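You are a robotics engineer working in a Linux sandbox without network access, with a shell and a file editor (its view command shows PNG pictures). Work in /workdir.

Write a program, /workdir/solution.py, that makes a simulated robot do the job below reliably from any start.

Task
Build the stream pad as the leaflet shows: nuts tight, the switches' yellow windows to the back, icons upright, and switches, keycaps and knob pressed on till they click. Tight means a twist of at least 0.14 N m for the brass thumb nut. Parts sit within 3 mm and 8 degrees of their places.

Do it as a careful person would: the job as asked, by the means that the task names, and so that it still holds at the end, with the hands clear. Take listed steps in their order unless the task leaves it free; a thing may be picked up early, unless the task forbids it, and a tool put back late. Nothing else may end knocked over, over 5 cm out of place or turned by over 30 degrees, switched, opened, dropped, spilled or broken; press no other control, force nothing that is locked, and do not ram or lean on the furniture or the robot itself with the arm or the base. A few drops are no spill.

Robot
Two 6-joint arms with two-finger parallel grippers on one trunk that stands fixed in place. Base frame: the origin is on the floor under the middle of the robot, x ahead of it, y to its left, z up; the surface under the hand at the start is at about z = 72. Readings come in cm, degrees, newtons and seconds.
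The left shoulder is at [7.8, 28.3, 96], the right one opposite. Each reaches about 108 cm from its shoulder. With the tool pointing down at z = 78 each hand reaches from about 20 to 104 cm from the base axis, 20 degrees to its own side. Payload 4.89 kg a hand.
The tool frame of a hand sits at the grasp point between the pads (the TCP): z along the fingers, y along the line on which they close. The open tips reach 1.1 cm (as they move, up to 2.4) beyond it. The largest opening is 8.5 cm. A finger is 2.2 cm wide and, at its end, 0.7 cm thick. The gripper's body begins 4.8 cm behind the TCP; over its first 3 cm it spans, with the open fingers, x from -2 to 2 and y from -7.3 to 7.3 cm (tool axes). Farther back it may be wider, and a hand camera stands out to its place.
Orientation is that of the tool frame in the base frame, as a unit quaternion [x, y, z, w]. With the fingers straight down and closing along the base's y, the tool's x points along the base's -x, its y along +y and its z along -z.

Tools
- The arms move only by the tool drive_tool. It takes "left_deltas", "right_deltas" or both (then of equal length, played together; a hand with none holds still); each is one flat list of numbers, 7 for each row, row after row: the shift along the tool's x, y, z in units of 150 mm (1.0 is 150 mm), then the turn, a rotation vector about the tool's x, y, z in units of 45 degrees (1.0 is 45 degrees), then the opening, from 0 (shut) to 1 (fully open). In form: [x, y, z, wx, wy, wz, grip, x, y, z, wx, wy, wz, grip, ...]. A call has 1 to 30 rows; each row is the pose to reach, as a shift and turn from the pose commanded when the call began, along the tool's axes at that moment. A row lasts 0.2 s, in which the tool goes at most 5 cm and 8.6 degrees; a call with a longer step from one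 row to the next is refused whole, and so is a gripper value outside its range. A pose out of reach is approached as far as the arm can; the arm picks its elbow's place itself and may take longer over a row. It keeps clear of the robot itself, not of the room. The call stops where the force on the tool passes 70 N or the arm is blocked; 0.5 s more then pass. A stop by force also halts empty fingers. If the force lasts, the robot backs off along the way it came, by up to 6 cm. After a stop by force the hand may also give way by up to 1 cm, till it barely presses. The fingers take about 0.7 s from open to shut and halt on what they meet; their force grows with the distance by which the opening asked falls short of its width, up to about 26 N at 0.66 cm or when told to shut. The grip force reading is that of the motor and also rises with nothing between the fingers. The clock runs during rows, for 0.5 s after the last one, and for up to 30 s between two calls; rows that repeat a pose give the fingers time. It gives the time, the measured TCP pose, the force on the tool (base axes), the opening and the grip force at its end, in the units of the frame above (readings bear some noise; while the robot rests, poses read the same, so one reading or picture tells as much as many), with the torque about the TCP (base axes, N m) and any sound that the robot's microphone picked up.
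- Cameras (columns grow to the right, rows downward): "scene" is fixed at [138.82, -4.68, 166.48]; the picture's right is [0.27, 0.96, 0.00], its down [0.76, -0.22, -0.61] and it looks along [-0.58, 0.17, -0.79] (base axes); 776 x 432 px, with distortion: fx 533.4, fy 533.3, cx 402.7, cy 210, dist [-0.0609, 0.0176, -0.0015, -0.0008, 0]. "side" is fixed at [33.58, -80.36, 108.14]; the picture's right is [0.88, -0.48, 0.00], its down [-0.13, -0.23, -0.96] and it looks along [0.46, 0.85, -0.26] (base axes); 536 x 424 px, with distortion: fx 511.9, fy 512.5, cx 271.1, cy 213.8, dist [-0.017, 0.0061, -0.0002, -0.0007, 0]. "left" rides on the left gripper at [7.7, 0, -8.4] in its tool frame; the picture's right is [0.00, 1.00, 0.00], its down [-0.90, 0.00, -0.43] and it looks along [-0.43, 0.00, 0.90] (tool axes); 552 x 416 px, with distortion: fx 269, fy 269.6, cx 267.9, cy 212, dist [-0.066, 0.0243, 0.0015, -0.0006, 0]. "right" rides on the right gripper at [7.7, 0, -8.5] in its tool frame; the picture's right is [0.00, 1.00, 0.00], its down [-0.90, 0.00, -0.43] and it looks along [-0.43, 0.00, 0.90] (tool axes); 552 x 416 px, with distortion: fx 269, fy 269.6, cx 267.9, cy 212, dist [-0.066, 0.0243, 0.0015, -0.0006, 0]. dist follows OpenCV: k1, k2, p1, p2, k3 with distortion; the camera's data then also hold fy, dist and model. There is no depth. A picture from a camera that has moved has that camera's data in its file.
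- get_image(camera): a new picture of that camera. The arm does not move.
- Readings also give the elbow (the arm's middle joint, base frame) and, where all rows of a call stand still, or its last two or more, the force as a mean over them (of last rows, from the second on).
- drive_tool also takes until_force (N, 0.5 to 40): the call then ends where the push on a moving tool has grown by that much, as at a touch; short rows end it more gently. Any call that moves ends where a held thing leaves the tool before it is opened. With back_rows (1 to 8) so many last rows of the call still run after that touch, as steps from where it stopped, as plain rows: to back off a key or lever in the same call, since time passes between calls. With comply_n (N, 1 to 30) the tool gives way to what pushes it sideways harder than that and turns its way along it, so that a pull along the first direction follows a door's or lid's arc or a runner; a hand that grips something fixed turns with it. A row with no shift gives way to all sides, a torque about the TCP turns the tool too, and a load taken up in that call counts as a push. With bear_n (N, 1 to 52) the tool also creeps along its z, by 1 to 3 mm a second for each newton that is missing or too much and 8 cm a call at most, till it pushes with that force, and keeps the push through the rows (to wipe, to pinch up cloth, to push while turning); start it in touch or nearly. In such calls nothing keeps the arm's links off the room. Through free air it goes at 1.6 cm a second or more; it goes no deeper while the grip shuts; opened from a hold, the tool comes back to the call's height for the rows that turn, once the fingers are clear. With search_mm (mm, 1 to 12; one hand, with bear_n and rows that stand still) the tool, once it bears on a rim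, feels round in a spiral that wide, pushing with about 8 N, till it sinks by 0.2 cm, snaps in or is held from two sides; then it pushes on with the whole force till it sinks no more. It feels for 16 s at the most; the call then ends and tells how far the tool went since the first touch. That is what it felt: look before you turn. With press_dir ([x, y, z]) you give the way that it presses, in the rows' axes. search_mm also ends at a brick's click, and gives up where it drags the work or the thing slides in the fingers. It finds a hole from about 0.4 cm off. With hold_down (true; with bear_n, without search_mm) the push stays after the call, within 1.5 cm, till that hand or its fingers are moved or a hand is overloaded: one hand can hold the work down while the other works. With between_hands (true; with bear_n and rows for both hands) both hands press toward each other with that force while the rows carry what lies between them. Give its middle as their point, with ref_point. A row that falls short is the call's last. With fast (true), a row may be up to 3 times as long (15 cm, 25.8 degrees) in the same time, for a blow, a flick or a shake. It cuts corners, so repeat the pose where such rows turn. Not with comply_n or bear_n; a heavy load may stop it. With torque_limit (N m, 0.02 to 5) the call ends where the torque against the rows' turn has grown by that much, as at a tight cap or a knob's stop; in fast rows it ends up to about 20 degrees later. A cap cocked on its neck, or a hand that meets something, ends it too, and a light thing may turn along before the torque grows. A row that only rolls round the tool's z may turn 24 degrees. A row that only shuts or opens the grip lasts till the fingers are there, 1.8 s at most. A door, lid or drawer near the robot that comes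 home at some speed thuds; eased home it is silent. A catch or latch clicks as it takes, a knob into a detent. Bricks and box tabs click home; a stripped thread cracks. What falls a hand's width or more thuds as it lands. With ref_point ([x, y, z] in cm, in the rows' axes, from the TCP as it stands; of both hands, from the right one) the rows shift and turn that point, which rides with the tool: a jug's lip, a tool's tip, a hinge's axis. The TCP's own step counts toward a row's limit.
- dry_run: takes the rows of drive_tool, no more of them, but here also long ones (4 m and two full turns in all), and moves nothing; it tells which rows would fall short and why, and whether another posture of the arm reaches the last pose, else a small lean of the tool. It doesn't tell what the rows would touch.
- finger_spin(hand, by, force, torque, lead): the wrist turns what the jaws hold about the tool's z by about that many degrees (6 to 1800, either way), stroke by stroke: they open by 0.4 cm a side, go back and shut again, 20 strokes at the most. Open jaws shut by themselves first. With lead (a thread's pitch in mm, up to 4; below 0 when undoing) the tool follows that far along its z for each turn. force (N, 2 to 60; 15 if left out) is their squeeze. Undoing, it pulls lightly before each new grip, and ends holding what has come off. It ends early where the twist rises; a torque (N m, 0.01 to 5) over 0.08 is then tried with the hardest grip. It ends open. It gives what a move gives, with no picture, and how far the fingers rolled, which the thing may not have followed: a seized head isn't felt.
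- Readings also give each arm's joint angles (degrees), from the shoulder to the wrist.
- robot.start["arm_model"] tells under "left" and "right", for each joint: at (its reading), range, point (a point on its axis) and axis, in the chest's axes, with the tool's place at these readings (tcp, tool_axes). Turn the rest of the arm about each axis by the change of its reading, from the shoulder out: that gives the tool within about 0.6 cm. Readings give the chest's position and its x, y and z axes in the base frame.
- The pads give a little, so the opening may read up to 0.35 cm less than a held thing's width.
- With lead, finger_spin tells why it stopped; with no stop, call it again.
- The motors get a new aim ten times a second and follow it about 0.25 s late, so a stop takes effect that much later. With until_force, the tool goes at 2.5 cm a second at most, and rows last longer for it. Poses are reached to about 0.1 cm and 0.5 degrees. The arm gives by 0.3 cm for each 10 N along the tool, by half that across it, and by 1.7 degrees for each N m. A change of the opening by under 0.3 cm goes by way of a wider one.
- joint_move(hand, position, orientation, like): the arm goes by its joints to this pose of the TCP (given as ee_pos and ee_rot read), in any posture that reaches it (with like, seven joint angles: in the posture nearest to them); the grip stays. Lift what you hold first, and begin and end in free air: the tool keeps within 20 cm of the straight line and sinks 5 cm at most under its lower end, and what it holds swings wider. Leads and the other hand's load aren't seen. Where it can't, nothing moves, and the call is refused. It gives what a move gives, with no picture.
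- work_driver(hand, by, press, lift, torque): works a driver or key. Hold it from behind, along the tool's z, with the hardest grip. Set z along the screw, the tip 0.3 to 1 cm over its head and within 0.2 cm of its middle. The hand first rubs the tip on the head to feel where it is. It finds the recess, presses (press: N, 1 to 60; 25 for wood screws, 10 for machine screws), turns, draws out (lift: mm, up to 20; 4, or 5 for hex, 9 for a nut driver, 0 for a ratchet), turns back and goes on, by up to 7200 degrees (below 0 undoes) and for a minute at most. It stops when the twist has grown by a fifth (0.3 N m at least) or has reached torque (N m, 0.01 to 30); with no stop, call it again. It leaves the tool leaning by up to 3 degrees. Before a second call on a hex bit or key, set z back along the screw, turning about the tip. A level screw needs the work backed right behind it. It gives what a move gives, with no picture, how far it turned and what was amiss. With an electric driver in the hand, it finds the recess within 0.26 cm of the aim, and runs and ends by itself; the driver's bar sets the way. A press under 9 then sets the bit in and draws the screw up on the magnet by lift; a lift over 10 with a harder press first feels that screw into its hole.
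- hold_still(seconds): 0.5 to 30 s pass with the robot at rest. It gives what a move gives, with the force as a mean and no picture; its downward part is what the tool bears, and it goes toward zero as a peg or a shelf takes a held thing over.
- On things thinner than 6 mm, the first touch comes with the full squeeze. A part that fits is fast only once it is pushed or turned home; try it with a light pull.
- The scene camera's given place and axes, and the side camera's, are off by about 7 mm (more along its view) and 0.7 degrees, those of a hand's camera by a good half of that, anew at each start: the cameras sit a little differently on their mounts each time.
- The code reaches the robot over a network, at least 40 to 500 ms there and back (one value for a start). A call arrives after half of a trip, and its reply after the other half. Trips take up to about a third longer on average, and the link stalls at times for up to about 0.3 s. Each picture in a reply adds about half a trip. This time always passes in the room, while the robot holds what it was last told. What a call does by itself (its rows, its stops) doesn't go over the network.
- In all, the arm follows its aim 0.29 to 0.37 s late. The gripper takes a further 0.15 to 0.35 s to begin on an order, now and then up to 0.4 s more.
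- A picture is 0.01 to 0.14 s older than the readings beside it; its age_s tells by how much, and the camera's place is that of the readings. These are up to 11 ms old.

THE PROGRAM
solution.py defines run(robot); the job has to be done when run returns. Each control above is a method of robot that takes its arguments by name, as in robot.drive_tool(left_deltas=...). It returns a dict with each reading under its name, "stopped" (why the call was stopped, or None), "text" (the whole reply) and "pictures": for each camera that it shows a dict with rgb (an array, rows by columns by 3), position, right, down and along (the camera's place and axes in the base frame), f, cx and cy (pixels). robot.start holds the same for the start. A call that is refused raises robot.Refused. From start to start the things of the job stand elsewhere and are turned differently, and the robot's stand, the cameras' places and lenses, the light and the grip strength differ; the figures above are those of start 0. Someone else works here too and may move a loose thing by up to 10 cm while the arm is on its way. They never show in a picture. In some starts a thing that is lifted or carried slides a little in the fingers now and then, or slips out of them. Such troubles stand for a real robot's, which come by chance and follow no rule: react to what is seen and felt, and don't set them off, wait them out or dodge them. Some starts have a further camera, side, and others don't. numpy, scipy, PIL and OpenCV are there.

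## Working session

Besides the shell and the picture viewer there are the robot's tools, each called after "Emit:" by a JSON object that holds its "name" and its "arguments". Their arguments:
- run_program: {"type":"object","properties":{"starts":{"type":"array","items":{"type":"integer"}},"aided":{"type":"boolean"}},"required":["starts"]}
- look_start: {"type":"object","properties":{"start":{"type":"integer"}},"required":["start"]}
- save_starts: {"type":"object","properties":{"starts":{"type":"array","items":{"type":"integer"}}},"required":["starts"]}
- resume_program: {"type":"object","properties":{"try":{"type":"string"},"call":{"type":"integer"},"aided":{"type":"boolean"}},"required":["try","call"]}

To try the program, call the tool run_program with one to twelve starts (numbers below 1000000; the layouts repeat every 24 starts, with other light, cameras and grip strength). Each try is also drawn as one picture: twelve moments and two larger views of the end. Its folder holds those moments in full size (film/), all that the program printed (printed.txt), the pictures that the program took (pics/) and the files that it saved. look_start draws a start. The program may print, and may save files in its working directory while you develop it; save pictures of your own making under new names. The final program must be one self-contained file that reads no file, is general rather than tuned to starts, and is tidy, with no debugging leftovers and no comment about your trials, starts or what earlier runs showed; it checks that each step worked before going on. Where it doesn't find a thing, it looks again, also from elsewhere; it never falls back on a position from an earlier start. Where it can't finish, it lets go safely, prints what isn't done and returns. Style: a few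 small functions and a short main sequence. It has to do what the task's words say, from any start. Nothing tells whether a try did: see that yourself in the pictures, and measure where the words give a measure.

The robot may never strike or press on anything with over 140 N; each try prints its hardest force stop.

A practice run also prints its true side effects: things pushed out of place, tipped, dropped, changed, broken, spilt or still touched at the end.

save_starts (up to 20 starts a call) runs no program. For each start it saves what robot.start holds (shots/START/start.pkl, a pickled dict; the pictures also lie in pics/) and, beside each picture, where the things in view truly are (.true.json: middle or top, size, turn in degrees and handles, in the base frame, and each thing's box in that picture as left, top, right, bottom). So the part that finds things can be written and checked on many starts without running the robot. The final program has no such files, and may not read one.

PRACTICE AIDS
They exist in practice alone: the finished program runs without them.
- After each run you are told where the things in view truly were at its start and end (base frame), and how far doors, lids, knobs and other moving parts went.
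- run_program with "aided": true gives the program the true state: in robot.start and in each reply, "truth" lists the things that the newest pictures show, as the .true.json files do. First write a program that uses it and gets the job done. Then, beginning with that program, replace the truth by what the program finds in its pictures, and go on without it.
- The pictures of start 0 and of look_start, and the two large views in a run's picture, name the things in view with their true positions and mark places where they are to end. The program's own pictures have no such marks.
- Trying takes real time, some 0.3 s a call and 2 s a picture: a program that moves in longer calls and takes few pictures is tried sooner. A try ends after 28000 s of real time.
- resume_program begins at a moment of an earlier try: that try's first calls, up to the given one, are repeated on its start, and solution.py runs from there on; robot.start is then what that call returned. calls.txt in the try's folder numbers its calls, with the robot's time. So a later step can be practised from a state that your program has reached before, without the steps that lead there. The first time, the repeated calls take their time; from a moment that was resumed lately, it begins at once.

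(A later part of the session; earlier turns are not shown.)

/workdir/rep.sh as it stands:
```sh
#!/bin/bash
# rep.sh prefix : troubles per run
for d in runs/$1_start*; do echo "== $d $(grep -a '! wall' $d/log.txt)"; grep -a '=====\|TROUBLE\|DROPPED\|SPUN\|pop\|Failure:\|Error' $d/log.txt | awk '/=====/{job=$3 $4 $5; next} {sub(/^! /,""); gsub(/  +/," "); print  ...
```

Emit:
{"name": "run_program", "arguments": {"starts": [13,14,16,19,22,24,49,50,51,52,53,54], "aided": true}}

```text
start 13: the program ran to its end; ended at 2331 s after 1472 calls; force stops 0; side effects: none; picture: runs/027_start13/film.png
truly, at the start (base frame, cm): pad circuit board middle [71.7, 39.5, 74.8], turned -90.0 degrees; plate foam middle [80.7, 39.5, 74.1], turned -90.0 degrees; switch plate middle [89.7, 39.5, 74.0], turned -90.0 degrees; brass thumb nut middle [66.4, 21.5, 73.6], turned 6.0 degrees; brass thumb nut middle [103.2, 12.8, 72.7], turned -25.0 degrees; hot swap switch middle [65.2, -0.7, 73.7], turned -61.0 degrees; hot swap switch middle [61.8, -2.8, 72.8], turned 62.0 degrees; hot swap switch middle [69.5, -25.1, 73.7], turned 110.0 degrees; hot swap switch middle [83.2, -9.1, 73.7], turned 93.0 degrees; hot swap switch middle [61.0, 6.1, 72.8], turned 124.0 degrees; hot swap switch middle [97.6, -30.0, 72.7], turned 11.0 degrees; hot swap switch middle [65.6, 3.7, 73.7], turned -140.0 degrees; red icon keycap middle [85.4, 21.1, 73.4], turned 96.0 degrees; orange icon keycap middle [99.4, 1.8, 72.5], turned -172.0 degrees; yellow icon keycap middle [93.7, -20.7, 73.4], turned 134.0 degrees; green icon keycap middle [102.9, -30.7, 72.5], turned 4.0 degrees
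truly, at the end (base frame, cm): pad circuit board middle [76.1, 11.6, 75.4], turned -90.0 degrees; plate foam middle [76.2, 11.5, 74.8], turned -90.0 degrees; switch plate middle [76.1, 11.6, 75.1], turned -89.0 degrees; brass thumb nut middle [76.2, 4.6, 75.8], turned -60.0 degrees; brass thumb nut middle [76.1, 18.6, 75.8], turned -14.0 degrees; hot swap switch middle [77.3, 15.3, 75.5], turned -89.0 degrees; hot swap switch middle [77.3, 12.9, 75.5], turned -90.0 degrees; hot swap switch middle [75.0, 10.4, 75.5], turned -90.0 degrees; hot swap switch middle [74.9, 12.8, 75.5], turned -90.0 degrees; hot swap switch middle [77.4, 10.5, 75.5], turned -89.0 degrees; hot swap switch middle [74.9, 15.2, 75.5], turned -90.0 degrees; hot swap switch middle [75.0, 8.0, 75.5], turned -89.0 degrees; red icon keycap middle [77.3, 15.3, 76.3], turned -89.0 degrees; orange icon keycap middle [77.3, 12.9, 76.3], turned -90.0 degrees; yellow icon keycap middle [77.4, 10.5, 76.3], turned -90.0 degrees; green icon keycap middle [74.9, 15.2, 76.3], turned -90.0 degrees

start 14: the program ran to its end; ended at 3407 s after 2088 calls; force stops 0; side effects: none; picture: runs/027_start14/film.png
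truly, at the start (base frame, cm): pad circuit board middle [71.7, 39.5, 74.8], turned -90.0 degrees; plate foam middle [80.7, 39.5, 74.1], turned -90.0 degrees; switch plate middle [89.7, 39.5, 74.0], turned -90.0 degrees; brass thumb nut middle [58.3, 3.4, 72.7], turned -92.0 degrees; brass thumb nut middle [68.3, 12.9, 73.6], turned -35.0 degrees; hot swap switch middle [91.3, 21.8, 73.7], turned 71.0 degrees; hot swap switch middle [94.7, 6.7, 73.7], turned -58.0 degrees; hot swap switch middle [81.7, 0.0, 73.7], turned 133.0 degrees; hot swap switch middle [70.0, -13.3, 73.7], turned 176.0 degrees; hot swap switch middle [67.7, -16.5, 73.7], turned 163.0 degrees; hot swap switch middle [85.1, 7.2, 73.7], turned 84.0 degrees; hot swap switch middle [76.1, -25.2, 73.7], turned -55.0 degrees; red icon keycap middle [75.9, -28.9, 72.5], turned -56.0 degrees; orange icon keycap middle [60.9, 15.1, 72.5], turned 14.0 degrees; yellow icon keycap middle [88.9, -8.8, 73.4], turned 50.0 degrees; green icon keycap middle [81.6, -8.3, 73.4], turned -169.0 degrees
truly, at the end (base frame, cm): pad circuit board middle [76.1, 11.2, 75.4], turned -88.0 degrees; plate foam middle [76.1, 11.3, 74.8], turned -88.0 degrees; switch plate middle [76.1, 11.3, 75.1], turned -87.0 degrees; brass thumb nut middle [75.8, 18.3, 75.8], turned -117.0 degrees; brass thumb nut middle [76.4, 4.3, 75.8], turned -65.0 degrees; hot swap switch middle [75.0, 7.7, 75.5], turned -87.0 degrees; hot swap switch middle [77.1, 15.0, 75.5], turned -87.0 degrees; hot swap switch middle [77.3, 10.2, 75.5], turned -87.0 degrees; hot swap switch middle [74.9, 10.1, 75.5], turned -87.0 degrees; hot swap switch middle [74.7, 14.9, 75.4], turned -87.0 degrees; hot swap switch middle [74.8, 12.4, 75.5], turned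 -87.0 degrees; red icon keycap middle [77.1, 15.0, 76.3], turned -87.0 degrees; orange icon keycap middle [77.2, 12.6, 76.3], turned -87.0 degrees; yellow icon keycap middle [77.3, 10.2, 76.3], turned -87.0 degrees; green icon keycap middle [74.7, 14.9, 76.3], turned -88.0 degrees; blue icon keycap middle [76.3, -3.7, 73.4], turned -179.0 degrees
Stopped: a part on the pad doesn't click. Not done: blue keycap, pink keycap, knob, last check.

start 16: the program ran to its end; ended at 2416 s after 1241 calls; force stops 0; side effects: none; picture: runs/027_start16/film.png
truly, at the start (base frame, cm): pad circuit board middle [71.7, 29.5, 74.8], turned -90.0 degrees; plate foam middle [80.7, 29.5, 74.1], turned -90.0 degrees; switch plate middle [89.7, 29.5, 74.0], turned -90.0 degrees; brass thumb nut middle [59.4, -1.6, 72.7], turned 11.0 degrees; brass thumb nut middle [88.3, 12.7, 73.6], turned -48.0 degrees; hot swap switch middle [76.4, -30.7, 73.7], turned 47.0 degrees; hot swap switch middle [66.5, -15.5, 73.7], turned 102.0 degrees; hot swap switch middle [87.8, -39.9, 72.8], turned -123.0 degrees; hot swap switch middle [62.1, -18.2, 72.8], turned 107.0 degrees; hot swap switch middle [83.5, -10.4, 73.7], turned -161.0 degrees; hot swap switch middle [92.1, -7.7, 73.7], turned 42.0 degrees; hot swap switch middle [79.8, -12.6, 73.7], turned 125.0 degrees; red icon keycap middle [68.1, 4.6, 73.4], turned -77.0 degrees; orange icon keycap middle [96.0, -35.5, 73.4], turned 173.0 degrees; yellow icon keycap middle [97.3, 1.1, 73.0], turned -91.0 degrees; green icon keycap middle [93.4, -30.9, 73.4], turned -16.0 degrees
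truly, at the end (base frame, cm): pad circuit board middle [76.2, 1.6, 75.4], turned -90.0 degrees; plate foam middle [76.2, 1.6, 74.8], turned -90.0 degrees; switch plate middle [76.2, 1.7, 75.1], turned -90.0 degrees; brass thumb nut middle [76.2, 8.6, 75.8], turned -24.0 degrees; brass thumb nut middle [76.2, -5.4, 75.8], turned -118.0 degrees; hot swap switch middle [77.4, 0.5, 75.5], turned -90.0 degrees; hot swap switch middle [75.0, 0.5, 75.5], turned -91.0 degrees; hot swap switch middle [75.0, 2.9, 75.5], turned -90.0 degrees; hot swap switch middle [75.0, -1.9, 75.5], turned -91.0 degrees; hot swap switch middle [75.0, 5.3, 75.5], turned -89.0 degrees; hot swap switch middle [77.4, 2.9, 75.5], turned -90.0 degrees; hot swap switch middle [77.4, 5.3, 75.5], turned -90.0 degrees; red icon keycap middle [77.4, 5.3, 76.3], turned -90.0 degrees; orange icon keycap middle [77.4, 2.9, 76.3], turned -91.0 degrees; yellow icon keycap middle [77.4, 0.5, 76.3], turned -90.0 degrees; green icon keycap middle [75.0, 5.3, 76.3], turned -90.0 degrees

start 19: the program ran to its end; ended at 3217 s after 1875 calls; force stops 0; side effects: none; picture: runs/027_start19/film.png
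truly, at the start (base frame, cm): pad circuit board middle [66.7, 24.5, 74.8], turned -90.0 degrees; plate foam middle [75.7, 24.5, 74.1], turned -90.0 degrees; switch plate middle [84.7, 24.5, 74.0], turned -90.0 degrees; brass thumb nut middle [93.0, 13.6, 73.0], turned -84.0 degrees; brass thumb nut middle [64.5, 3.8, 73.6], turned 139.0 degrees; hot swap switch middle [86.6, 2.4, 73.7], turned 105.0 degrees; hot swap switch middle [64.5, -38.9, 73.7], turned -173.0 degrees; hot swap switch middle [91.0, -28.3, 73.7], turned 48.0 degrees; hot swap switch middle [80.8, -14.7, 73.7], turned 117.0 degrees; hot swap switch middle [58.3, -25.6, 72.8], turned 5.0 degrees; hot swap switch middle [75.3, -44.0, 72.8], turned 135.0 degrees; hot swap switch middle [57.7, -20.5, 72.8], turned 96.0 degrees; red icon keycap middle [64.5, -24.6, 73.4], turned -48.0 degrees; orange icon keycap middle [100.1, -41.6, 72.5], turned -12.0 degrees; yellow icon keycap middle [89.7, -32.5, 73.4], turned 10.0 degrees; green icon keycap middle [85.4, -16.9, 73.4], turned 87.0 degrees
truly, at the end (base frame, cm): pad circuit board middle [70.8, -3.5, 75.4], turned -92.0 degrees; plate foam middle [70.9, -3.5, 74.8], turned -92.0 degrees; switch plate middle [70.8, -3.4, 75.1], turned -92.0 degrees; brass thumb nut middle [70.7, -10.5, 75.8], turned 92.0 degrees; brass thumb nut middle [71.1, 3.5, 75.8], turned 109.0 degrees; hot swap switch middle [69.8, 0.2, 75.5], turned -92.0 degrees; hot swap switch middle [69.7, -2.2, 75.5], turned -92.0 degrees; hot swap switch middle [69.5, -7.0, 75.5], turned -92.0 degrees; hot swap switch middle [72.2, 0.1, 75.5], turned -92.0 degrees; hot swap switch middle [72.1, -2.3, 75.5], turned -92.0 degrees; hot swap switch middle [72.0, -4.7, 75.5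], turned -92.0 degrees; hot swap switch middle [69.6, -4.6, 75.5], turned -92.0 degrees; red icon keycap middle [72.2, 0.1, 76.3], turned -92.0 degrees; orange icon keycap middle [72.1, -2.3, 76.3], turned -92.0 degrees; yellow icon keycap middle [72.0, -4.7, 76.3], turned -92.0 degrees; green icon keycap middle [69.8, 0.2, 76.3], turned -92.0 degrees

start 22: the program ran to its end; ended at 1921 s after 1061 calls; force stops 0; side effects: none; picture: runs/027_start22/film.png
truly, at the start (base frame, cm): pad circuit board middle [71.7, 29.5, 74.8], turned -90.0 degrees; plate foam middle [80.7, 29.5, 74.1], turned -90.0 degrees; switch plate middle [89.7, 29.5, 74.0], turned -90.0 degrees; brass thumb nut middle [63.8, 18.0, 72.9], turned -99.0 degrees; brass thumb nut middle [67.6, -12.9, 73.6], turned 93.0 degrees; hot swap switch middle [71.1, -22.5, 73.7], turned 136.0 degrees; hot swap switch middle [60.9, -17.5, 72.8], turned 67.0 degrees; hot swap switch middle [77.4, -13.7, 73.7], turned 147.0 degrees; hot swap switch middle [71.5, -38.4, 72.7], turned 9.0 degrees; hot swap switch middle [66.0, -28.5, 73.7], turned -43.0 degrees; hot swap switch middle [90.0, -39.5, 72.8], turned -33.0 degrees; hot swap switch middle [90.0, 3.9, 73.7], turned -20.0 degrees; red icon keycap middle [78.9, -39.5, 72.5], turned 133.0 degrees; orange icon keycap middle [96.5, -2.1, 73.4], turned -65.0 degrees; yellow icon keycap middle [69.3, 1.8, 73.4], turned -4.0 degrees; green icon keycap middle [82.5, 2.9, 73.4], turned 105.0 degrees
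truly, at the end (base frame, cm): pad circuit board middle [75.8, 1.5, 75.4], turned -91.0 degrees; plate foam middle [75.8, 1.4, 74.8], turned -91.0 degrees; switch plate middle [75.8, 1.4, 75.1], turned -91.0 degrees; brass thumb nut middle [75.7, -5.5, 75.8], turned 1.0 degrees; brass thumb nut middle [75.9, 8.5, 75.8], turned 80.0 degrees; hot swap switch middle [74.7, 2.6, 75.5], turned -91.0 degrees; hot swap switch middle [77.0, 0.2, 75.5], turned -91.0 degrees; hot swap switch middle [77.1, 5.0, 75.5], turned -91.0 degrees; hot swap switch middle [74.6, -2.2, 75.5], turned -91.0 degrees; hot swap switch middle [74.6, 0.2, 75.5], turned -91.0 degrees; hot swap switch middle [77.1, 2.6, 75.5], turned -91.0 degrees; hot swap switch middle [74.7, 5.0, 75.5], turned -91.0 degrees; red icon keycap middle [77.1, 5.0, 76.3], turned -91.0 degrees; orange icon keycap middle [77.1, 2.6, 76.3], turned -91.0 degrees; yellow icon keycap middle [77.0, 0.2, 76.3], turned -91.0 degrees; green icon keycap middle [74.7, 5.0, 76.3], turned -91.0 degrees

start 24: the program ran to its end; ended at 3221 s after 1915 calls; force stops 0; side effects: none; picture: runs/027_start24/film.png
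truly, at the start (base frame, cm): pad circuit board middle [71.7, 29.5, 74.8], turned -90.0 degrees; plate foam middle [80.7, 29.5, 74.1], turned -90.0 degrees; switch plate middle [89.7, 29.5, 74.0], turned -90.0 degrees; brass thumb nut middle [96.5, 13.2, 73.6], turned 162.0 degrees; brass thumb nut middle [89.1, 18.5, 73.6], turned 162.0 degrees; hot swap switch middle [88.7, -38.3, 72.8], turned 12.0 degrees; hot swap switch middle [94.2, -30.5, 73.7], turned -167.0 degrees; hot swap switch middle [80.5, -24.8, 73.7], turned 144.0 degrees; hot swap switch middle [93.0, -10.4, 73.7], turned 143.0 degrees; hot swap switch middle [63.6, -28.3, 72.8], turned 163.0 degrees; hot swap switch middle [94.4, 2.8, 73.7], turned 178.0 degrees; hot swap switch middle [98.9, -19.0, 72.8], turned -23.0 degrees; red icon keycap middle [71.1, -34.2, 73.4], turned 67.0 degrees; orange icon keycap middle [102.2, 10.9, 72.5], turned 179.0 degrees; yellow icon keycap middle [66.8, 6.3, 73.4], turned 79.0 degrees; green icon keycap middle [79.2, -17.9, 73.4], turned 143.0 degrees
truly, at the end (base frame, cm): pad circuit board middle [76.0, 1.7, 75.4], turned -89.0 degrees; plate foam middle [76.0, 1.6, 74.8], turned -89.0 degrees; switch plate middle [76.0, 1.6, 75.1], turned -89.0 degrees; brass thumb nut middle [75.9, 8.6, 75.8], turned 109.0 degrees; brass thumb nut middle [76.2, -5.4, 75.8], turned 97.0 degrees; hot swap switch middle [77.2, 0.4, 75.5], turned -89.0 degrees; hot swap switch middle [74.9, -2.0, 75.5], turned -89.0 degrees; hot swap switch middle [74.7, 2.8, 75.5], turned -89.0 degrees; hot swap switch middle [77.1, 2.8, 75.5], turned -89.0 degrees; hot swap switch middle [74.8, 0.4, 75.5], turned -88.0 degrees; hot swap switch middle [77.1, 5.2, 75.5], turned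 -89.0 degrees; hot swap switch middle [74.7, 5.2, 75.5], turned -89.0 degrees; red icon keycap middle [77.1, 5.2, 76.3], turned -87.0 degrees; orange icon keycap middle [77.1, 2.8, 76.3], turned -88.0 degrees; yellow icon keycap middle [77.2, 0.4, 76.3], turned -88.0 degrees; green icon keycap middle [74.7, 5.2, 76.3], turned -88.0 degrees

start 49: the program ran to its end; ended at 1839 s after 1166 calls; force stops 0; side effects: none; picture: runs/027_start49/film.png
truly, at the start (base frame, cm): pad circuit board middle [71.7, 39.5, 74.8], turned -90.0 degrees; plate foam middle [80.7, 39.5, 74.1], turned -90.0 degrees; switch plate middle [89.7, 39.5, 74.0], turned -90.0 degrees; brass thumb nut middle [82.8, 13.1, 73.6], turned 82.0 degrees; brass thumb nut middle [66.0, 23.3, 73.6], turned 135.0 degrees; hot swap switch middle [79.0, 0.2, 73.7], turned -13.0 degrees; hot swap switch middle [87.7, 7.1, 73.7], turned -98.0 degrees; hot swap switch middle [95.6, -1.1, 73.7], turned -159.0 degrees; hot swap switch middle [72.6, -22.2, 73.7], turned -2.0 degrees; hot swap switch middle [69.5, 7.8, 73.7], turned -140.0 degrees; hot swap switch middle [75.8, -17.4, 73.7], turned 146.0 degrees; hot swap switch middle [95.2, 7.5, 73.7], turned 137.0 degrees; red icon keycap middle [83.6, 20.1, 73.4], turned -151.0 degrees; orange icon keycap middle [94.4, -5.8, 73.4], turned -34.0 degrees; yellow icon keycap middle [58.9, -9.0, 72.5], turned 43.0 degrees; green icon keycap middle [66.4, 3.7, 73.4], turned 125.0 degrees
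truly, at the end (base frame, cm): pad circuit board middle [76.0, 11.7, 75.4], turned -91.0 degrees; plate foam middle [76.1, 11.7, 74.8], turned -91.0 degrees; switch plate middle [76.1, 11.6, 75.1], turned -91.0 degrees; brass thumb nut middle [75.9, 4.6, 75.8], turned 58.0 degrees; brass thumb nut middle [76.2, 18.6, 75.8], turned 98.0 degrees; hot swap switch middle [77.3, 12.8, 75.5], turned -91.0 degrees; hot swap switch middle [74.8, 8.0, 75.5], turned -91.0 degrees; hot swap switch middle [74.9, 12.8, 75.5], turned -89.0 degrees; hot swap switch middle [74.9, 10.4, 75.5], turned -91.0 degrees; hot swap switch middle [77.4, 15.2, 75.5], turned -92.0 degrees; hot swap switch middle [75.0, 15.2, 75.5], turned -90.0 degrees; red icon keycap middle [77.4, 15.2, 76.3], turned -91.0 degrees; orange icon keycap middle [77.3, 12.8, 76.3], turned -93.0 degrees; yellow icon keycap middle [77.3, 10.4, 76.3], turned -92.0 degrees; green icon keycap middle [75.0, 15.2, 76.3], turned -91.0 degrees; blue icon keycap middle [74.9, 12.8, 76.3], turned -89.0 degrees

start 50: the program ran to its end; ended at 2597 s after 1678 calls; force stops 0; side effects: none; picture: runs/027_start50/film.png
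truly, at the start (base frame, cm): pad circuit board middle [71.7, 29.5, 74.8], turned -90.0 degrees; plate foam middle [80.7, 29.5, 74.1], turned -90.0 degrees; switch plate middle [89.7, 29.5, 74.0], turned -90.0 degrees; brass thumb nut middle [86.5, -3.7, 73.6], turned -36.0 degrees; brass thumb nut middle [81.1, 15.0, 73.6], turned 19.0 degrees; hot swap switch middle [69.9, -13.8, 73.7], turned -178.0 degrees; hot swap switch middle [93.4, -29.4, 73.7], turned 95.0 degrees; hot swap switch middle [70.9, -28.7, 73.7], turned 58.0 degrees; hot swap switch middle [91.9, -18.3, 73.7], turned -104.0 degrees; hot swap switch middle [91.2, 4.3, 73.7], turned 11.0 degrees; hot swap switch middle [78.8, -31.8, 73.7], turned -107.0 degrees; hot swap switch middle [85.1, -40.1, 72.8], turned -114.0 degrees; red icon keycap middle [76.2, -9.7, 73.4], turned 6.0 degrees; orange icon keycap middle [81.5, -15.1, 73.4], turned -54.0 degrees; yellow icon keycap middle [74.0, -16.9, 73.4], turned -115.0 degrees; green icon keycap middle [78.5, -22.5, 73.4], turned 93.0 degrees
truly, at the end (base frame, cm): pad circuit board middle [76.1, 1.4, 75.4], turned -90.0 degrees; plate foam middle [76.2, 1.4, 74.8], turned -90.0 degrees; switch plate middle [76.1, 1.4, 75.1], turned -90.0 degrees; brass thumb nut middle [76.2, 8.4, 75.8], turned -36.0 degrees; brass thumb nut middle [76.1, -5.6, 75.8], turned -14.0 degrees; hot swap switch middle [77.3, 5.0, 75.5], turned -90.0 degrees; hot swap switch middle [74.9, 2.6, 75.4], turned -90.0 degrees; hot swap switch middle [74.9, 0.2, 75.6], turned -90.0 degrees; hot swap switch middle [74.9, 5.0, 75.6], turned -90.0 degrees; hot swap switch middle [74.9, -2.2, 75.5], turned -90.0 degrees; red icon keycap middle [77.3, 5.0, 76.3], turned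 -90.0 degrees; orange icon keycap middle [77.3, 2.6, 76.3], turned -88.0 degrees; yellow icon keycap middle [77.3, 0.2, 76.3], turned -90.0 degrees; green icon keycap middle [74.9, 5.0, 76.5], turned -90.0 degrees; blue icon keycap middle [74.9, 2.6, 76.3], turned -84.0 degrees; purple icon keycap middle [74.9, 0.2, 76.5], turned -90.0 degrees
Stopped: a part on the pad doesn't click. Not done: blue keycap, pink keycap, knob, last check.

start 51: the program ran to its end; ended at 793 s after 551 calls; force stops 0; side effects: none; picture: runs/027_start51/film.png
truly, at the start (base frame, cm): pad circuit board middle [76.7, 24.5, 74.8], turned -90.0 degrees; plate foam middle [85.7, 24.5, 74.1], turned -90.0 degrees; switch plate middle [94.7, 24.5, 74.0], turned -90.0 degrees; brass thumb nut middle [64.4, -2.5, 72.7], turned -149.0 degrees; brass thumb nut middle [94.0, -14.8, 73.6], turned -38.0 degrees; hot swap switch middle [84.9, -43.7, 72.8], turned -99.0 degrees; hot swap switch middle [66.4, -12.3, 72.7], turned 42.0 degrees; hot swap switch middle [89.4, -8.7, 73.7], turned 51.0 degrees; hot swap switch middle [72.8, -25.5, 73.7], turned 124.0 degrees; hot swap switch middle [70.3, -3.7, 73.7], turned 17.0 degrees; hot swap switch middle [100.7, -17.8, 73.7], turned -58.0 degrees; hot swap switch middle [75.4, -29.0, 73.7], turned -23.0 degrees; red icon keycap middle [68.5, -22.7, 72.9], turned 112.0 degrees; orange icon keycap middle [86.3, -16.3, 73.4], turned -45.0 degrees; yellow icon keycap middle [100.8, -35.4, 73.4], turned -22.0 degrees; green icon keycap middle [76.1, -38.8, 73.4], turned 60.0 degrees
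truly, at the end (base frame, cm): pad circuit board middle [81.2, -3.5, 75.4], turned -93.0 degrees; plate foam middle [81.2, -3.5, 74.8], turned -93.0 degrees; switch plate middle [85.3, 3.3, 75.6], turned -92.0 degrees; brass thumb nut middle [64.4, -2.5, 72.7], turned -149.0 degrees; brass thumb nut middle [94.0, -14.8, 73.6], turned -38.0 degrees; hot swap switch middle [84.9, -43.7, 72.8], turned -99.0 degrees; hot swap switch middle [66.4, -12.3, 72.7], turned 42.0 degrees; hot swap switch middle [89.4, -8.7, 73.7], turned 51.0 degrees; hot swap switch middle [72.8, -25.5, 73.7], turned 124.0 degrees; hot swap switch middle [70.3, -3.7, 73.7], turned 17.0 degrees; hot swap switch middle [100.7, -17.8, 73.7], turned -58.0 degrees; hot swap switch middle [75.4, -29.0, 73.7], turned -23.0 degrees; red icon keycap middle [68.5, -22.7, 72.9], turned 111.0 degrees; orange icon keycap middle [86.3, -16.3, 73.4], turned -45.0 degrees; yellow icon keycap middle [100.8, -35.4, 73.4], turned -22.0 degrees; green icon keycap middle [76.1, -38.8, 73.4], turned 60.0 degrees
Stopped: a piece of the pad isn't to be seen. Not done: plate, thumb nut, thumb nut, switch, switch, switch, switch, switch, switch, switch, yellow keycap, orange keycap, red keycap, purple keycap, green keycap, blue keycap, pink keycap, knob, last check.

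start 52: the program ran to its end; ended at 1521 s after 944 calls; force stops 1, the hardest at 70 N; side effects: none; picture: runs/027_start52/film.png
truly, at the start (base frame, cm): pad circuit board middle [66.7, 34.5, 74.8], turned -90.0 degrees; plate foam middle [75.7, 34.5, 74.1], turned -90.0 degrees; switch plate middle [84.7, 34.5, 74.0], turned -90.0 degrees; brass thumb nut middle [97.2, 14.5, 72.7], turned 1.0 degrees; brass thumb nut middle [58.3, 14.3, 73.0], turned 56.0 degrees; hot swap switch middle [86.3, 16.2, 73.7], turned 169.0 degrees; hot swap switch middle [60.7, -14.7, 73.7], turned -97.0 degrees; hot swap switch middle [76.5, -30.1, 73.8], turned 69.0 degrees; hot swap switch middle [93.2, -20.7, 72.8], turned 10.0 degrees; hot swap switch middle [87.1, -10.6, 73.7], turned 121.0 degrees; hot swap switch middle [73.0, -25.8, 73.7], turned -70.0 degrees; hot swap switch middle [66.4, -10.8, 73.7], turned -128.0 degrees; red icon keycap middle [91.1, 1.2, 73.4], turned -93.0 degrees; orange icon keycap middle [67.7, -26.0, 73.4], turned 95.0 degrees; yellow icon keycap middle [58.5, -0.2, 72.9], turned -126.0 degrees; green icon keycap middle [91.6, -36.3, 72.5], turned 139.0 degrees
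truly, at the end (base frame, cm): pad circuit board middle [70.4, 6.1, 75.4], turned -90.0 degrees; plate foam middle [70.4, 6.0, 74.8], turned -90.0 degrees; switch plate middle [70.4, 6.0, 75.1], turned -90.0 degrees; brass thumb nut middle [70.4, 13.0, 75.8], turned -29.0 degrees; brass thumb nut middle [70.5, -1.0, 75.8], turned -50.0 degrees; hot swap switch middle [86.3, 16.2, 73.7], turned 169.0 degrees; hot swap switch middle [60.7, -14.7, 73.7], turned -97.0 degrees; hot swap switch middle [71.7, 4.8, 75.6], turned -90.0 degrees; hot swap switch middle [93.2, -20.7, 72.8], turned 10.0 degrees; hot swap switch middle [71.6, 7.2, 75.6], turned -90.0 degrees; hot swap switch middle [71.7, 9.6, 75.6], turned -90.0 degrees; hot swap switch middle [69.2, 4.8, 75.5], turned -90.0 degrees; red icon keycap middle [91.1, 1.2, 73.4], turned -93.0 degrees; orange icon keycap middle [67.7, -26.0, 73.4], turned 95.0 degrees; yellow icon keycap middle [58.5, -0.2, 72.9], turned -126.0 degrees; green icon keycap middle [91.6, -36.3, 72.5], turned 139.0 degrees
Stopped: a piece of the pad isn't to be seen. Not done: switch, switch, switch, switch, yellow keycap, orange keycap, red keycap, purple keycap, green keycap, blue keycap, pink keycap, knob, last check.

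start 53: the program ran to its end; ended at 3352 s after 2081 calls; force stops 0; side effects: none; picture: runs/027_start53/film.png
truly, at the start (base frame, cm): pad circuit board middle [66.7, 24.5, 74.8], turned -90.0 degrees; plate foam middle [75.7, 24.5, 74.1], turned -90.0 degrees; switch plate middle [84.7, 24.5, 74.0], turned -90.0 degrees; brass thumb nut middle [81.9, 8.7, 73.6], turned 125.0 degrees; brass thumb nut middle [90.7, -7.2, 73.6], turned 123.0 degrees; hot swap switch middle [61.2, -9.4, 73.7], turned 44.0 degrees; hot swap switch middle [93.2, -36.4, 72.7], turned -117.0 degrees; hot swap switch middle [69.4, -40.5, 73.7], turned -154.0 degrees; hot swap switch middle [88.5, -34.7, 73.7], turned -65.0 degrees; hot swap switch middle [78.4, 3.3, 73.7], turned 15.0 degrees; hot swap switch middle [90.5, -1.6, 73.7], turned 145.0 degrees; hot swap switch middle [58.1, -18.4, 72.8], turned 29.0 degrees; red icon keycap middle [68.5, -30.6, 73.4], turned 155.0 degrees; orange icon keycap middle [58.9, 6.4, 73.0], turned 142.0 degrees; yellow icon keycap middle [73.2, -41.0, 73.4], turned -170.0 degrees; green icon keycap middle [71.2, -25.6, 73.4], turned -164.0 degrees
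truly, at the end (base frame, cm): pad circuit board middle [71.1, -3.4, 75.4], turned -90.0 degrees; plate foam middle [71.2, -3.3, 74.8], turned -90.0 degrees; switch plate middle [71.1, -3.3, 75.1], turned -90.0 degrees; brass thumb nut middle [71.2, -10.4, 75.8], turned 103.0 degrees; brass thumb nut middle [71.2, 3.6, 75.8], turned -176.0 degrees; hot swap switch middle [69.9, 0.3, 75.5], turned -90.0 degrees; hot swap switch middle [72.3, 0.3, 75.5], turned -90.0 degrees; hot swap switch middle [69.9, -4.5, 75.5], turned -91.0 degrees; hot swap switch middle [69.9, -2.1, 75.5], turned -90.0 degrees; hot swap switch middle [67.0, 11.5, 73.8], turned 64.0 degrees; hot swap switch middle [69.9, -6.9, 75.5], turned -91.0 degrees; hot swap switch middle [72.3, -2.1, 75.5], turned -90.0 degrees; red icon keycap middle [68.5, -30.6, 73.4], turned 155.0 degrees; orange icon keycap middle [58.8, 6.4, 73.0], turned 144.0 degrees; yellow icon keycap middle [67.6, 12.1, 74.1], turned 8.0 degrees; green icon keycap middle [71.2, -25.6, 73.4], turned -164.0 degrees
TimeoutError: wall cap

start 54: the program ran to its end; ended at 467 s after 353 calls; force stops 0; side effects: none; picture: runs/027_start54/film.png
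truly, at the start (base frame, cm): pad circuit board middle [71.7, 29.5, 74.8], turned -90.0 degrees; plate foam middle [80.7, 29.5, 74.1], turned -90.0 degrees; switch plate middle [89.7, 29.5, 74.0], turned -90.0 degrees; brass thumb nut middle [91.4, 0.7, 73.6], turned 130.0 degrees; brass thumb nut middle [60.5, 11.0, 72.7], turned -72.0 degrees; hot swap switch middle [71.4, -29.3, 73.7], turned -49.0 degrees; hot swap switch middle [81.1, -10.5, 73.7], turned -34.0 degrees; hot swap switch middle [94.3, -29.7, 73.7], turned -42.0 degrees; hot swap switch middle [74.7, -16.8, 73.7], turned 76.0 degrees; hot swap switch middle [73.0, -23.0, 73.7], turned 31.0 degrees; hot swap switch middle [93.5, -6.2, 73.7], turned -6.0 degrees; hot swap switch middle [95.3, -1.2, 73.7], turned 119.0 degrees; red icon keycap middle [69.1, -24.4, 73.4], turned 98.0 degrees; orange icon keycap middle [78.5, -22.4, 73.4], turned -16.0 degrees; yellow icon keycap middle [62.0, -4.1, 72.5], turned -83.0 degrees; green icon keycap middle [92.7, -23.5, 73.4], turned 168.0 degrees
truly, at the end (base frame, cm): pad circuit board middle [76.2, 1.4, 75.4], turned -90.0 degrees; plate foam middle [76.2, 1.5, 74.8], turned -90.0 degrees; switch plate middle [83.5, 12.8, 73.0], turned -94.0 degrees; brass thumb nut middle [91.4, 0.7, 73.6], turned 130.0 degrees; brass thumb nut middle [60.5, 11.0, 72.7], turned -72.0 degrees; hot swap switch middle [71.4, -29.3, 73.7], turned -49.0 degrees; hot swap switch middle [81.1, -10.5, 73.7], turned -34.0 degrees; hot swap switch middle [94.3, -29.7, 73.7], turned -42.0 degrees; hot swap switch middle [74.7, -16.8, 73.7], turned 76.0 degrees; hot swap switch middle [73.0, -23.0, 73.7], turned 31.0 degrees; hot swap switch middle [93.5, -6.2, 73.7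], turned -6.0 degrees; hot swap switch middle [95.3, -1.2, 73.7], turned 119.0 degrees; red icon keycap middle [69.1, -24.4, 73.4], turned 98.0 degrees; orange icon keycap middle [78.5, -22.4, 73.4], turned -16.0 degrees; yellow icon keycap middle [62.0, -4.1, 72.5], turned -83.0 degrees; green icon keycap middle [92.7, -23.5, 73.4], turned 168.0 degrees
Stopped: the grip missed. Not done: plate, thumb nut, thumb nut, switch, switch, switch, switch, switch, switch, switch, yellow keycap, orange keycap, red keycap, purple keycap, green keycap, blue keycap, pink keycap, knob, last check.
```

```bash
cd /workdir && cp -r src src_v21 && ./rep.sh 027 95
```

```text
== runs/027_start13 ! wall 4040 cpu 134
  circuit: DROPPED layer 0.53
  plate: DROPPED layer 0.68
  orange(1.2,1.2): SPUN orange -19
  orange(1.2,1.2): TROUBLE the orange doesn't sit right [77.27 12.78 82.25] 
  blue(-1.2,1.2): DROPPED blue [-4. 1.1 0. ]
  blue(-1.2,1.2): TROUBLE the grip missed [72.78 26.49 78.97] 
  pink(-1.2,-3.6): SPUN pink -17
  pink(-1.2,-3.6): TROUBLE the pink doesn't sit right [74.96 7.97 82.17] 
== runs/027_start14 ! wall 5381 cpu 217
  switch(-1.2,-1.2): TROUBLE it slid in the fingers [75.64 -3.43 78.98] 
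  red(1.2,3.6): TROUBLE it slipped out of the fingers [ 76.05 -23.57 82.76] 
  purple(-1.2,-1.2): TROUBLE it slipped out of the fingers [64.98 3.15 77.55] 
  purple(-1.2,-1.2): SPUN purple -11
  purple(-1.2,-1.2): TROUBLE the purple doesn't sit right [74.65 10.06 82.23] 
  green(-1.2,3.6): SPUN green -19
  green(-1.2,3.6): TROUBLE the green doesn't sit right [74.46 14.93 82.15] 
  blue(-1.2,1.2): TROUBLE it slipped out of the fingers [80.22 17.95 82.85] 
  blue(-1.2,1.2): TROUBLE left hand: stopped in row 1 (left hand): the held thing left the tool; the commanded po
  blue(-1.2,1.2): SPUN blue 20
  blue(-1.2,1.2): TROUBLE the blue doesn't sit right [74.72 12.61 82.21] 
  blue(-1.2,1.2): 1400 ! r t2321 [74.19 13.02 78.81] F [ 2.2 -0.3 0.1] w 1.64 heard: pop, snap
  blue(-1.2,1.2): 1401 ! r t2322 [74.12 12.86 81.31] F [-0.1 0. -0.8] w 1.64 heard: pop
  blue(-1.2,1.2): TROUBLE a part on the pad doesn't click [74.91 7.74 79.36] 
  blue(-1.2,1.2): TROUBLE a part on the pad doesn't click [75. 7.79 79.41] 
  blue(-1.2,1.2): TROUBLE a part on the pad doesn't click [74.89 7.75 79.45] 
  blue(-1.2,1.2): TROUBLE a part on the pad doesn't click [74.71 7.77 79.41] 
  blue(-1.2,1.2): TROUBLE a part on the pad doesn't click [74.79 7.68 79.16] 
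  blue(-1.2,1.2): TROUBLE a part on the pad doesn't click [74.9 7.74 79.4 ] 
  blue(-1.2,1.2): TROUBLE a part on the pad doesn't click [75.03 7.8 79.51] 
  blue(-1.2,1.2): TROUBLE a part on the pad doesn't click [74.97 7.58 79.41] 
  blue(-1.2,1.2): TROUBLE a part on the pad doesn't click [74.82 7.82 80.28] 
  blue(-1.2,1.2): TROUBLE a part on the pad doesn't click [74.95 7.66 79.42] 
  blue(-1.2,1.2): TROUBLE a part on the pad doesn't click [74.81 7.58 80.42] 
  blue(-1.2,1.2): Failure: a part on the pad doesn't click
== runs/027_start16 ! wall 3914 cpu 128
  circuit: TROUBLE it slipped out of the fingers [75.99 2.59 80.8 ] 
  switch(1.2,-1.2): DROPPED switch [ 1.46 -9.65 0. ]
  switch(1.2,1.2): TROUBLE it slipped out of the fingers [ 65.67 -13.19 80.82] 
  yellow(1.2,-1.2): TROUBLE left hand: stopped in row 1 (left hand): the arm was blocked (forearm on something outs
  purple(-1.2,-1.2): TROUBLE it slipped out of the fingers [74.01 -3.6 80.86] 
  purple(-1.2,-1.2): TROUBLE it slipped out of the fingers [ 68.66 -11.86 77.94] 
== runs/027_start19 ! wall 4950 cpu 170
  yellow(1.2,-1.2): SPUN yellow -8
  yellow(1.2,-1.2): TROUBLE the yellow doesn't sit right [71.9 -4.65 82.1 ] 
  yellow(1.2,-1.2): SPUN yellow -19
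  yellow(1.2,-1.2): TROUBLE the yellow doesn't sit right [71.96 -4.64 82.22] 
  red(1.2,3.6): SPUN red -17
  red(1.2,3.6): TROUBLE the red doesn't sit right [72.23 0.11 82.29] 
  purple(-1.2,-1.2): SPUN purple 9
  purple(-1.2,-1.2): TROUBLE the purple doesn't sit right [69.57 -4.65 82.21] 
  green(-1.2,3.6): SPUN green 15
  green(-1.2,3.6): TROUBLE the green doesn't sit right [69.65 0.16 82.37] 
  blue(-1.2,1.2): TROUBLE the grip missed [85.73 2.38 79. ] 
  pink(-1.2,-3.6): SPUN pink 17
  pink(-1.2,-3.6): TROUBLE the pink doesn't sit right [69.45 -7.01 82.31] 
== runs/027_start22 ! wall 3181 cpu 75
  switch(-1.2,1.2): TROUBLE it has been moved [ 74.4 -15.2 77.61] 
  knob(1.2,-3.6): TROUBLE it has been moved [ 70.54 -18.88 77.61] 
== runs/027_start24 ! wall 5064 cpu 199
  circuit: TROUBLE it slipped out of the fingers [71.75 29.11 78.33] 
  switch(-1.2,-1.2): TROUBLE it slipped out of the fingers [ 71.61 -13.31 80.81] 
  switch(-1.2,-1.2): DROPPED switch [-5. 0.36 0. ]
  switch(-1.2,1.2): 685 ! r t1360 [74.84 2.55 77.94] F [-0.2 0.5 -0.3] w 1.8 heard: pop
  orange(1.2,1.2): SPUN orange 16
  orange(1.2,1.2): TROUBLE the orange doesn't sit right [77.09 3.04 82.05] 
  red(1.2,3.6): TROUBLE it slipped out of the fingers [76.87 5.27 82.82] 
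  red(1.2,3.6): SPUN red 16
  red(1.2,3.6): TROUBLE the red doesn't sit right [76.92 5.3 82.17] 
  green(-1.2,3.6): SPUN green 9
  green(-1.2,3.6): TROUBLE the green doesn't sit right [74.55 5.31 82.09] 
  green(-1.2,3.6): TROUBLE the grip missed [74.28 5.31 82.17] 
  green(-1.2,3.6): 1496 ! l t2585 [74.64 5.18 81.27] F [-0.9 1.3 0.3] w 1.5 heard: pop
  green(-1.2,3.6): DROPPED green [-4.75 -1.31 0. ]
  green(-1.2,3.6): SPUN green -18
  green(-1.2,3.6): TROUBLE the green doesn't sit right [74.67 5.44 82.16] 
== runs/027_start49 ! wall 3220 cpu 96
  foam: DROPPED layer 0.97
  orange(1.2,1.2): SPUN orange 8
  purple(-1.2,-1.2): TROUBLE it slipped out of the fingers [ 80.71 -18.25 79.53] 
  purple(-1.2,-1.2): TROUBLE it has been moved [ 76.01 -12.61 77.72] 
  pink(-1.2,-3.6): SPUN pink -17
  pink(-1.2,-3.6): TROUBLE the pink doesn't sit right [74.97 8.03 82.09] 
  pink(-1.2,-3.6): 1046 ! r t1684 [74.49 6.94 81.12] F [-0.2 -0.1 0.3] w 1.57 heard: pop
  pink(-1.2,-3.6): TROUBLE it slipped out of the fingers [75.82 -3.51 82.98] 
== runs/027_start50 ! wall 4521 cpu 168
  foam: DROPPED layer 0.54
  red(1.2,3.6): TROUBLE the grip missed [76.06 -9.86 79.43] 
  red(1.2,3.6): TROUBLE the grip missed [76.15 -9.81 79.31] 
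  red(1.2,3.6): SPUN red 7
  red(1.2,3.6): TROUBLE the red doesn't sit right [77.14 4.97 82.39] 
  red(1.2,3.6): 819 ! l t1394 [77.79 6.37 80.7 ] F [ 0. -0.1 0.5] w 1.72 heard: pop
  blue(-1.2,1.2): TROUBLE the grip missed [58.84 5.39 78.14] 
  blue(-1.2,1.2): SPUN blue 10
  blue(-1.2,1.2): TROUBLE the blue doesn't sit right [74.66 2.56 82.29] 
  blue(-1.2,1.2): 1130 ! r t1807 [74.83 2.71 79.18] F [-0.4 -0.6 5.7] w 0.0 heard: pop, snap
  blue(-1.2,1.2): TROUBLE the grip missed [74.78 2.64 81.99] 
  blue(-1.2,1.2): 1146 ! r t1835 [74.24 3.13 79.5 ] F [-6.3 -1.7 7.5] w 0.0 heard: pop
  blue(-1.2,1.2): TROUBLE the grip missed [74.3 2.95 82.08] 
  blue(-1.2,1.2): 1161 ! l t1860 [74.25 1.93 79.38] F [-2.6 0.9 6.1] w 0.0 heard: pop
  blue(-1.2,1.2): TROUBLE the grip missed [74.22 1.9 81.94] 
  blue(-1.2,1.2): TROUBLE a part on the pad doesn't click [74.7 -2.07 79.39] 
  blue(-1.2,1.2): TROUBLE a part on the pad doesn't click [74.74 -2.2 79.37] 
  blue(-1.2,1.2): TROUBLE a part on the pad doesn't click [74.73 -2.17 79.37] 
  blue(-1.2,1.2): TROUBLE a part on the pad doesn't click [74.71 -2.18 80.35] 
  blue(-1.2,1.2): TROUBLE a part on the pad doesn't click [74.72 -2.24 79.53] 
  blue(-1.2,1.2): TROUBLE a part on the pad doesn't click [74.79 -2.26 79.37] 
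  blue(-1.2,1.2): TROUBLE a part on the pad doesn't click [74.71 -2.28 79.38] 
  blue(-1.2,1.2): TROUBLE a part on the pad doesn't click [74.77 -2.23 79.27] 
  blue(-1.2,1.2): TROUBLE a part on the pad doesn't click [74.74 -2.25 79.38] 
  blue(-1.2,1.2): Failure: a part on the pad doesn't click
== runs/027_start51 ! wall 1394 cpu 78
  plate: DROPPED layer 0.44
  plate: TROUBLE the grip missed [87.06 8.66 77.68] 
  plate: TROUBLE it slipped out of the fingers [83.27 1.27 79.62] 
  plate: TROUBLE the grip missed [86.85 7.75 77.57] 
  plate: TROUBLE the grip missed [86.76 7.54 77.58] 
  plate: TROUBLE the grip missed [86.7 7.36 77.51] 
  plate: TROUBLE the grip missed [86.85 7.32 77.51] 
  plate: TROUBLE the grip missed [85.59 7.23 78.08] 
  plate: TROUBLE a piece of the pad isn't to be seen [87.15 8.87 84.78] 
  plate: TROUBLE a piece of the pad isn't to be seen [87.39 8.61 84.02] 
  plate: TROUBLE a piece of the pad isn't to be seen [87.12 8.96 84.72] 
  plate: TROUBLE a piece of the pad isn't to be seen [87.77 8.71 83.55] 
  plate: TROUBLE a piece of the pad isn't to be seen [87.6 9.1 83.57] 
  plate: TROUBLE a piece of the pad isn't to be seen [87.13 8.65 84.39] 
  plate: Failure: a piece of the pad isn't to be seen
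== runs/027_start52 ! wall 2787 cpu 63
  thumb(0,-7): TROUBLE it slipped out of the fingers [58.69 17.3 77.4 ] 
  switch(-1.2,-1.2): TROUBLE it slipped out of the fingers [69.83 5.22 78.3 ] 
  switch(-1.2,-1.2): TROUBLE right hand: stopped in row 2 (right hand): the held thing left the tool; the commanded 
  switch(-1.2,-1.2): TROUBLE a piece of the pad isn't to be seen [81.62 -2.16 82.8 ] 
  switch(-1.2,-1.2): TROUBLE a piece of the pad isn't to be seen [81.58 -2.29 82.8 ] 
  switch(-1.2,-1.2): TROUBLE a piece of the pad isn't to be seen [81.27 -1.68 82.8 ] 
  switch(-1.2,-1.2): TROUBLE a piece of the pad isn't to be seen [81.75 -2.68 82.79] 
  switch(-1.2,-1.2): TROUBLE a piece of the pad isn't to be seen [81.43 -1.99 82.8 ] 
  switch(-1.2,-1.2): TROUBLE a piece of the pad isn't to be seen [81.5 -2.12 82.89] 
  switch(-1.2,-1.2): TROUBLE a piece of the pad isn't to be seen [81.45 -2.05 82.85] 
  switch(-1.2,-1.2): TROUBLE a piece of the pad isn't to be seen [81.29 -1.43 82.77] 
  switch(-1.2,-1.2): TROUBLE a piece of the pad isn't to be seen [81.6 -2.23 82.85] 
  switch(-1.2,-1.2): TROUBLE a piece of the pad isn't to be seen [81.49 -1.99 82.75] 
  switch(-1.2,-1.2): TROUBLE a piece of the pad isn't to be seen [81.63 -2.42 82.83] 
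  switch(-1.2,-1.2): TROUBLE a piece of the pad isn't to be seen [81.51 -2.11 82.91] 
  switch(-1.2,-1.2): Failure: a piece of the pad isn't to be seen
== runs/027_start53 ! wall 5401 cpu 351
  switch(1.2,1.2): TROUBLE it slipped out of the fingers [86.66 -2.53 78.07] 
  switch(1.2,3.6): TROUBLE it slipped out of the fingers [72.07 -2.26 82.74] 
  switch(1.2,3.6): TROUBLE it has been moved [88.3 -5.72 77.5 ] 
  switch(-1.2,1.2): TROUBLE it has been moved [82.67 -4.36 77.73] 
  switch(-1.2,1.2): TROUBLE it has been moved [82.52 -4.33 77.73] 
  switch(-1.2,-3.6): TROUBLE it has been moved [82.65 -3.88 77.2 ] 
  switch(-1.2,-3.6): TROUBLE it has been moved [82.66 -4.03 77.44] 
  yellow(1.2,-1.2): SPUN yellow -10
  yellow(1.2,-1.2): TROUBLE the yellow doesn't sit right [72.34 -4.25 82.19] 
  yellow(1.2,-1.2): SPUN yellow 9
  yellow(1.2,-1.2): TROUBLE the yellow doesn't sit right [72.27 -4.28 82.35] 
  yellow(1.2,-1.2): SPUN yellow -13
  yellow(1.2,-1.2): TROUBLE the yellow doesn't sit right [72.31 -4.48 82.32] 
  yellow(1.2,-1.2): 1375 ! l t2286 [72.39 -4.63 79.4 ] F [ 3.3 -2.2 2.7] w 0.0 heard: pop, snap
  yellow(1.2,-1.2): TROUBLE the grip missed [72.36 -4.51 82.02] 
  yellow(1.2,-1.2): TROUBLE the grip missed [72.12 -4.65 82.19] 
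  yellow(1.2,-1.2): TROUBLE the grip missed [72.08 -4.52 82.27] 
  yellow(1.2,-1.2): TROUBLE the grip missed [72.2 -4.5 82.11] 
  yellow(1.2,-1.2): TROUBLE no yellow is to be seen [60. 44.96 87.97] 
  yellow(1.2,-1.2): TROUBLE no yellow is to be seen [60.12 45.19 87.9 ] 
  yellow(1.2,-1.2): TROUBLE no yellow is to be seen [60.13 45.33 88.05] 
  yellow(1.2,-1.2):  if _time.time()-_T0>_CAP: raise TimeoutError('wall cap')
  yellow(1.2,-1.2): TimeoutError: wall cap
== runs/027_start54 ! wall 888 cpu 25
  plate: DROPPED layer 0.09
  plate: TROUBLE it has been moved [80.9 10.05 76.43] 
  plate: TROUBLE the grip missed [83.59 12.9 77.58] 
  plate: TROUBLE the grip missed [83.67 13.01 77.54] 
  plate: TROUBLE the grip missed [83.6 12.93 77.58] 
  plate: TROUBLE the grip missed [83.64 13.05 77.41] 
  plate: TROUBLE the grip missed [83.78 12.98 77.56] 
  plate: TROUBLE the grip missed [83.69 12.95 77.57] 
  plate: TROUBLE the grip missed [83.7 13. 77.59] 
  plate: TROUBLE the grip missed [83.66 12.92 77.53] 
  plate: TROUBLE the grip missed [83.59 12.95 77.56] 
  plate: TROUBLE the grip missed [83.72 13.04 77.62] 
  plate: TROUBLE the grip missed [83.62 12.93 77.45] 
  plate: TROUBLE the grip missed [83.55 12.94 77.52] 
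  plate: Failure: the grip missed
```

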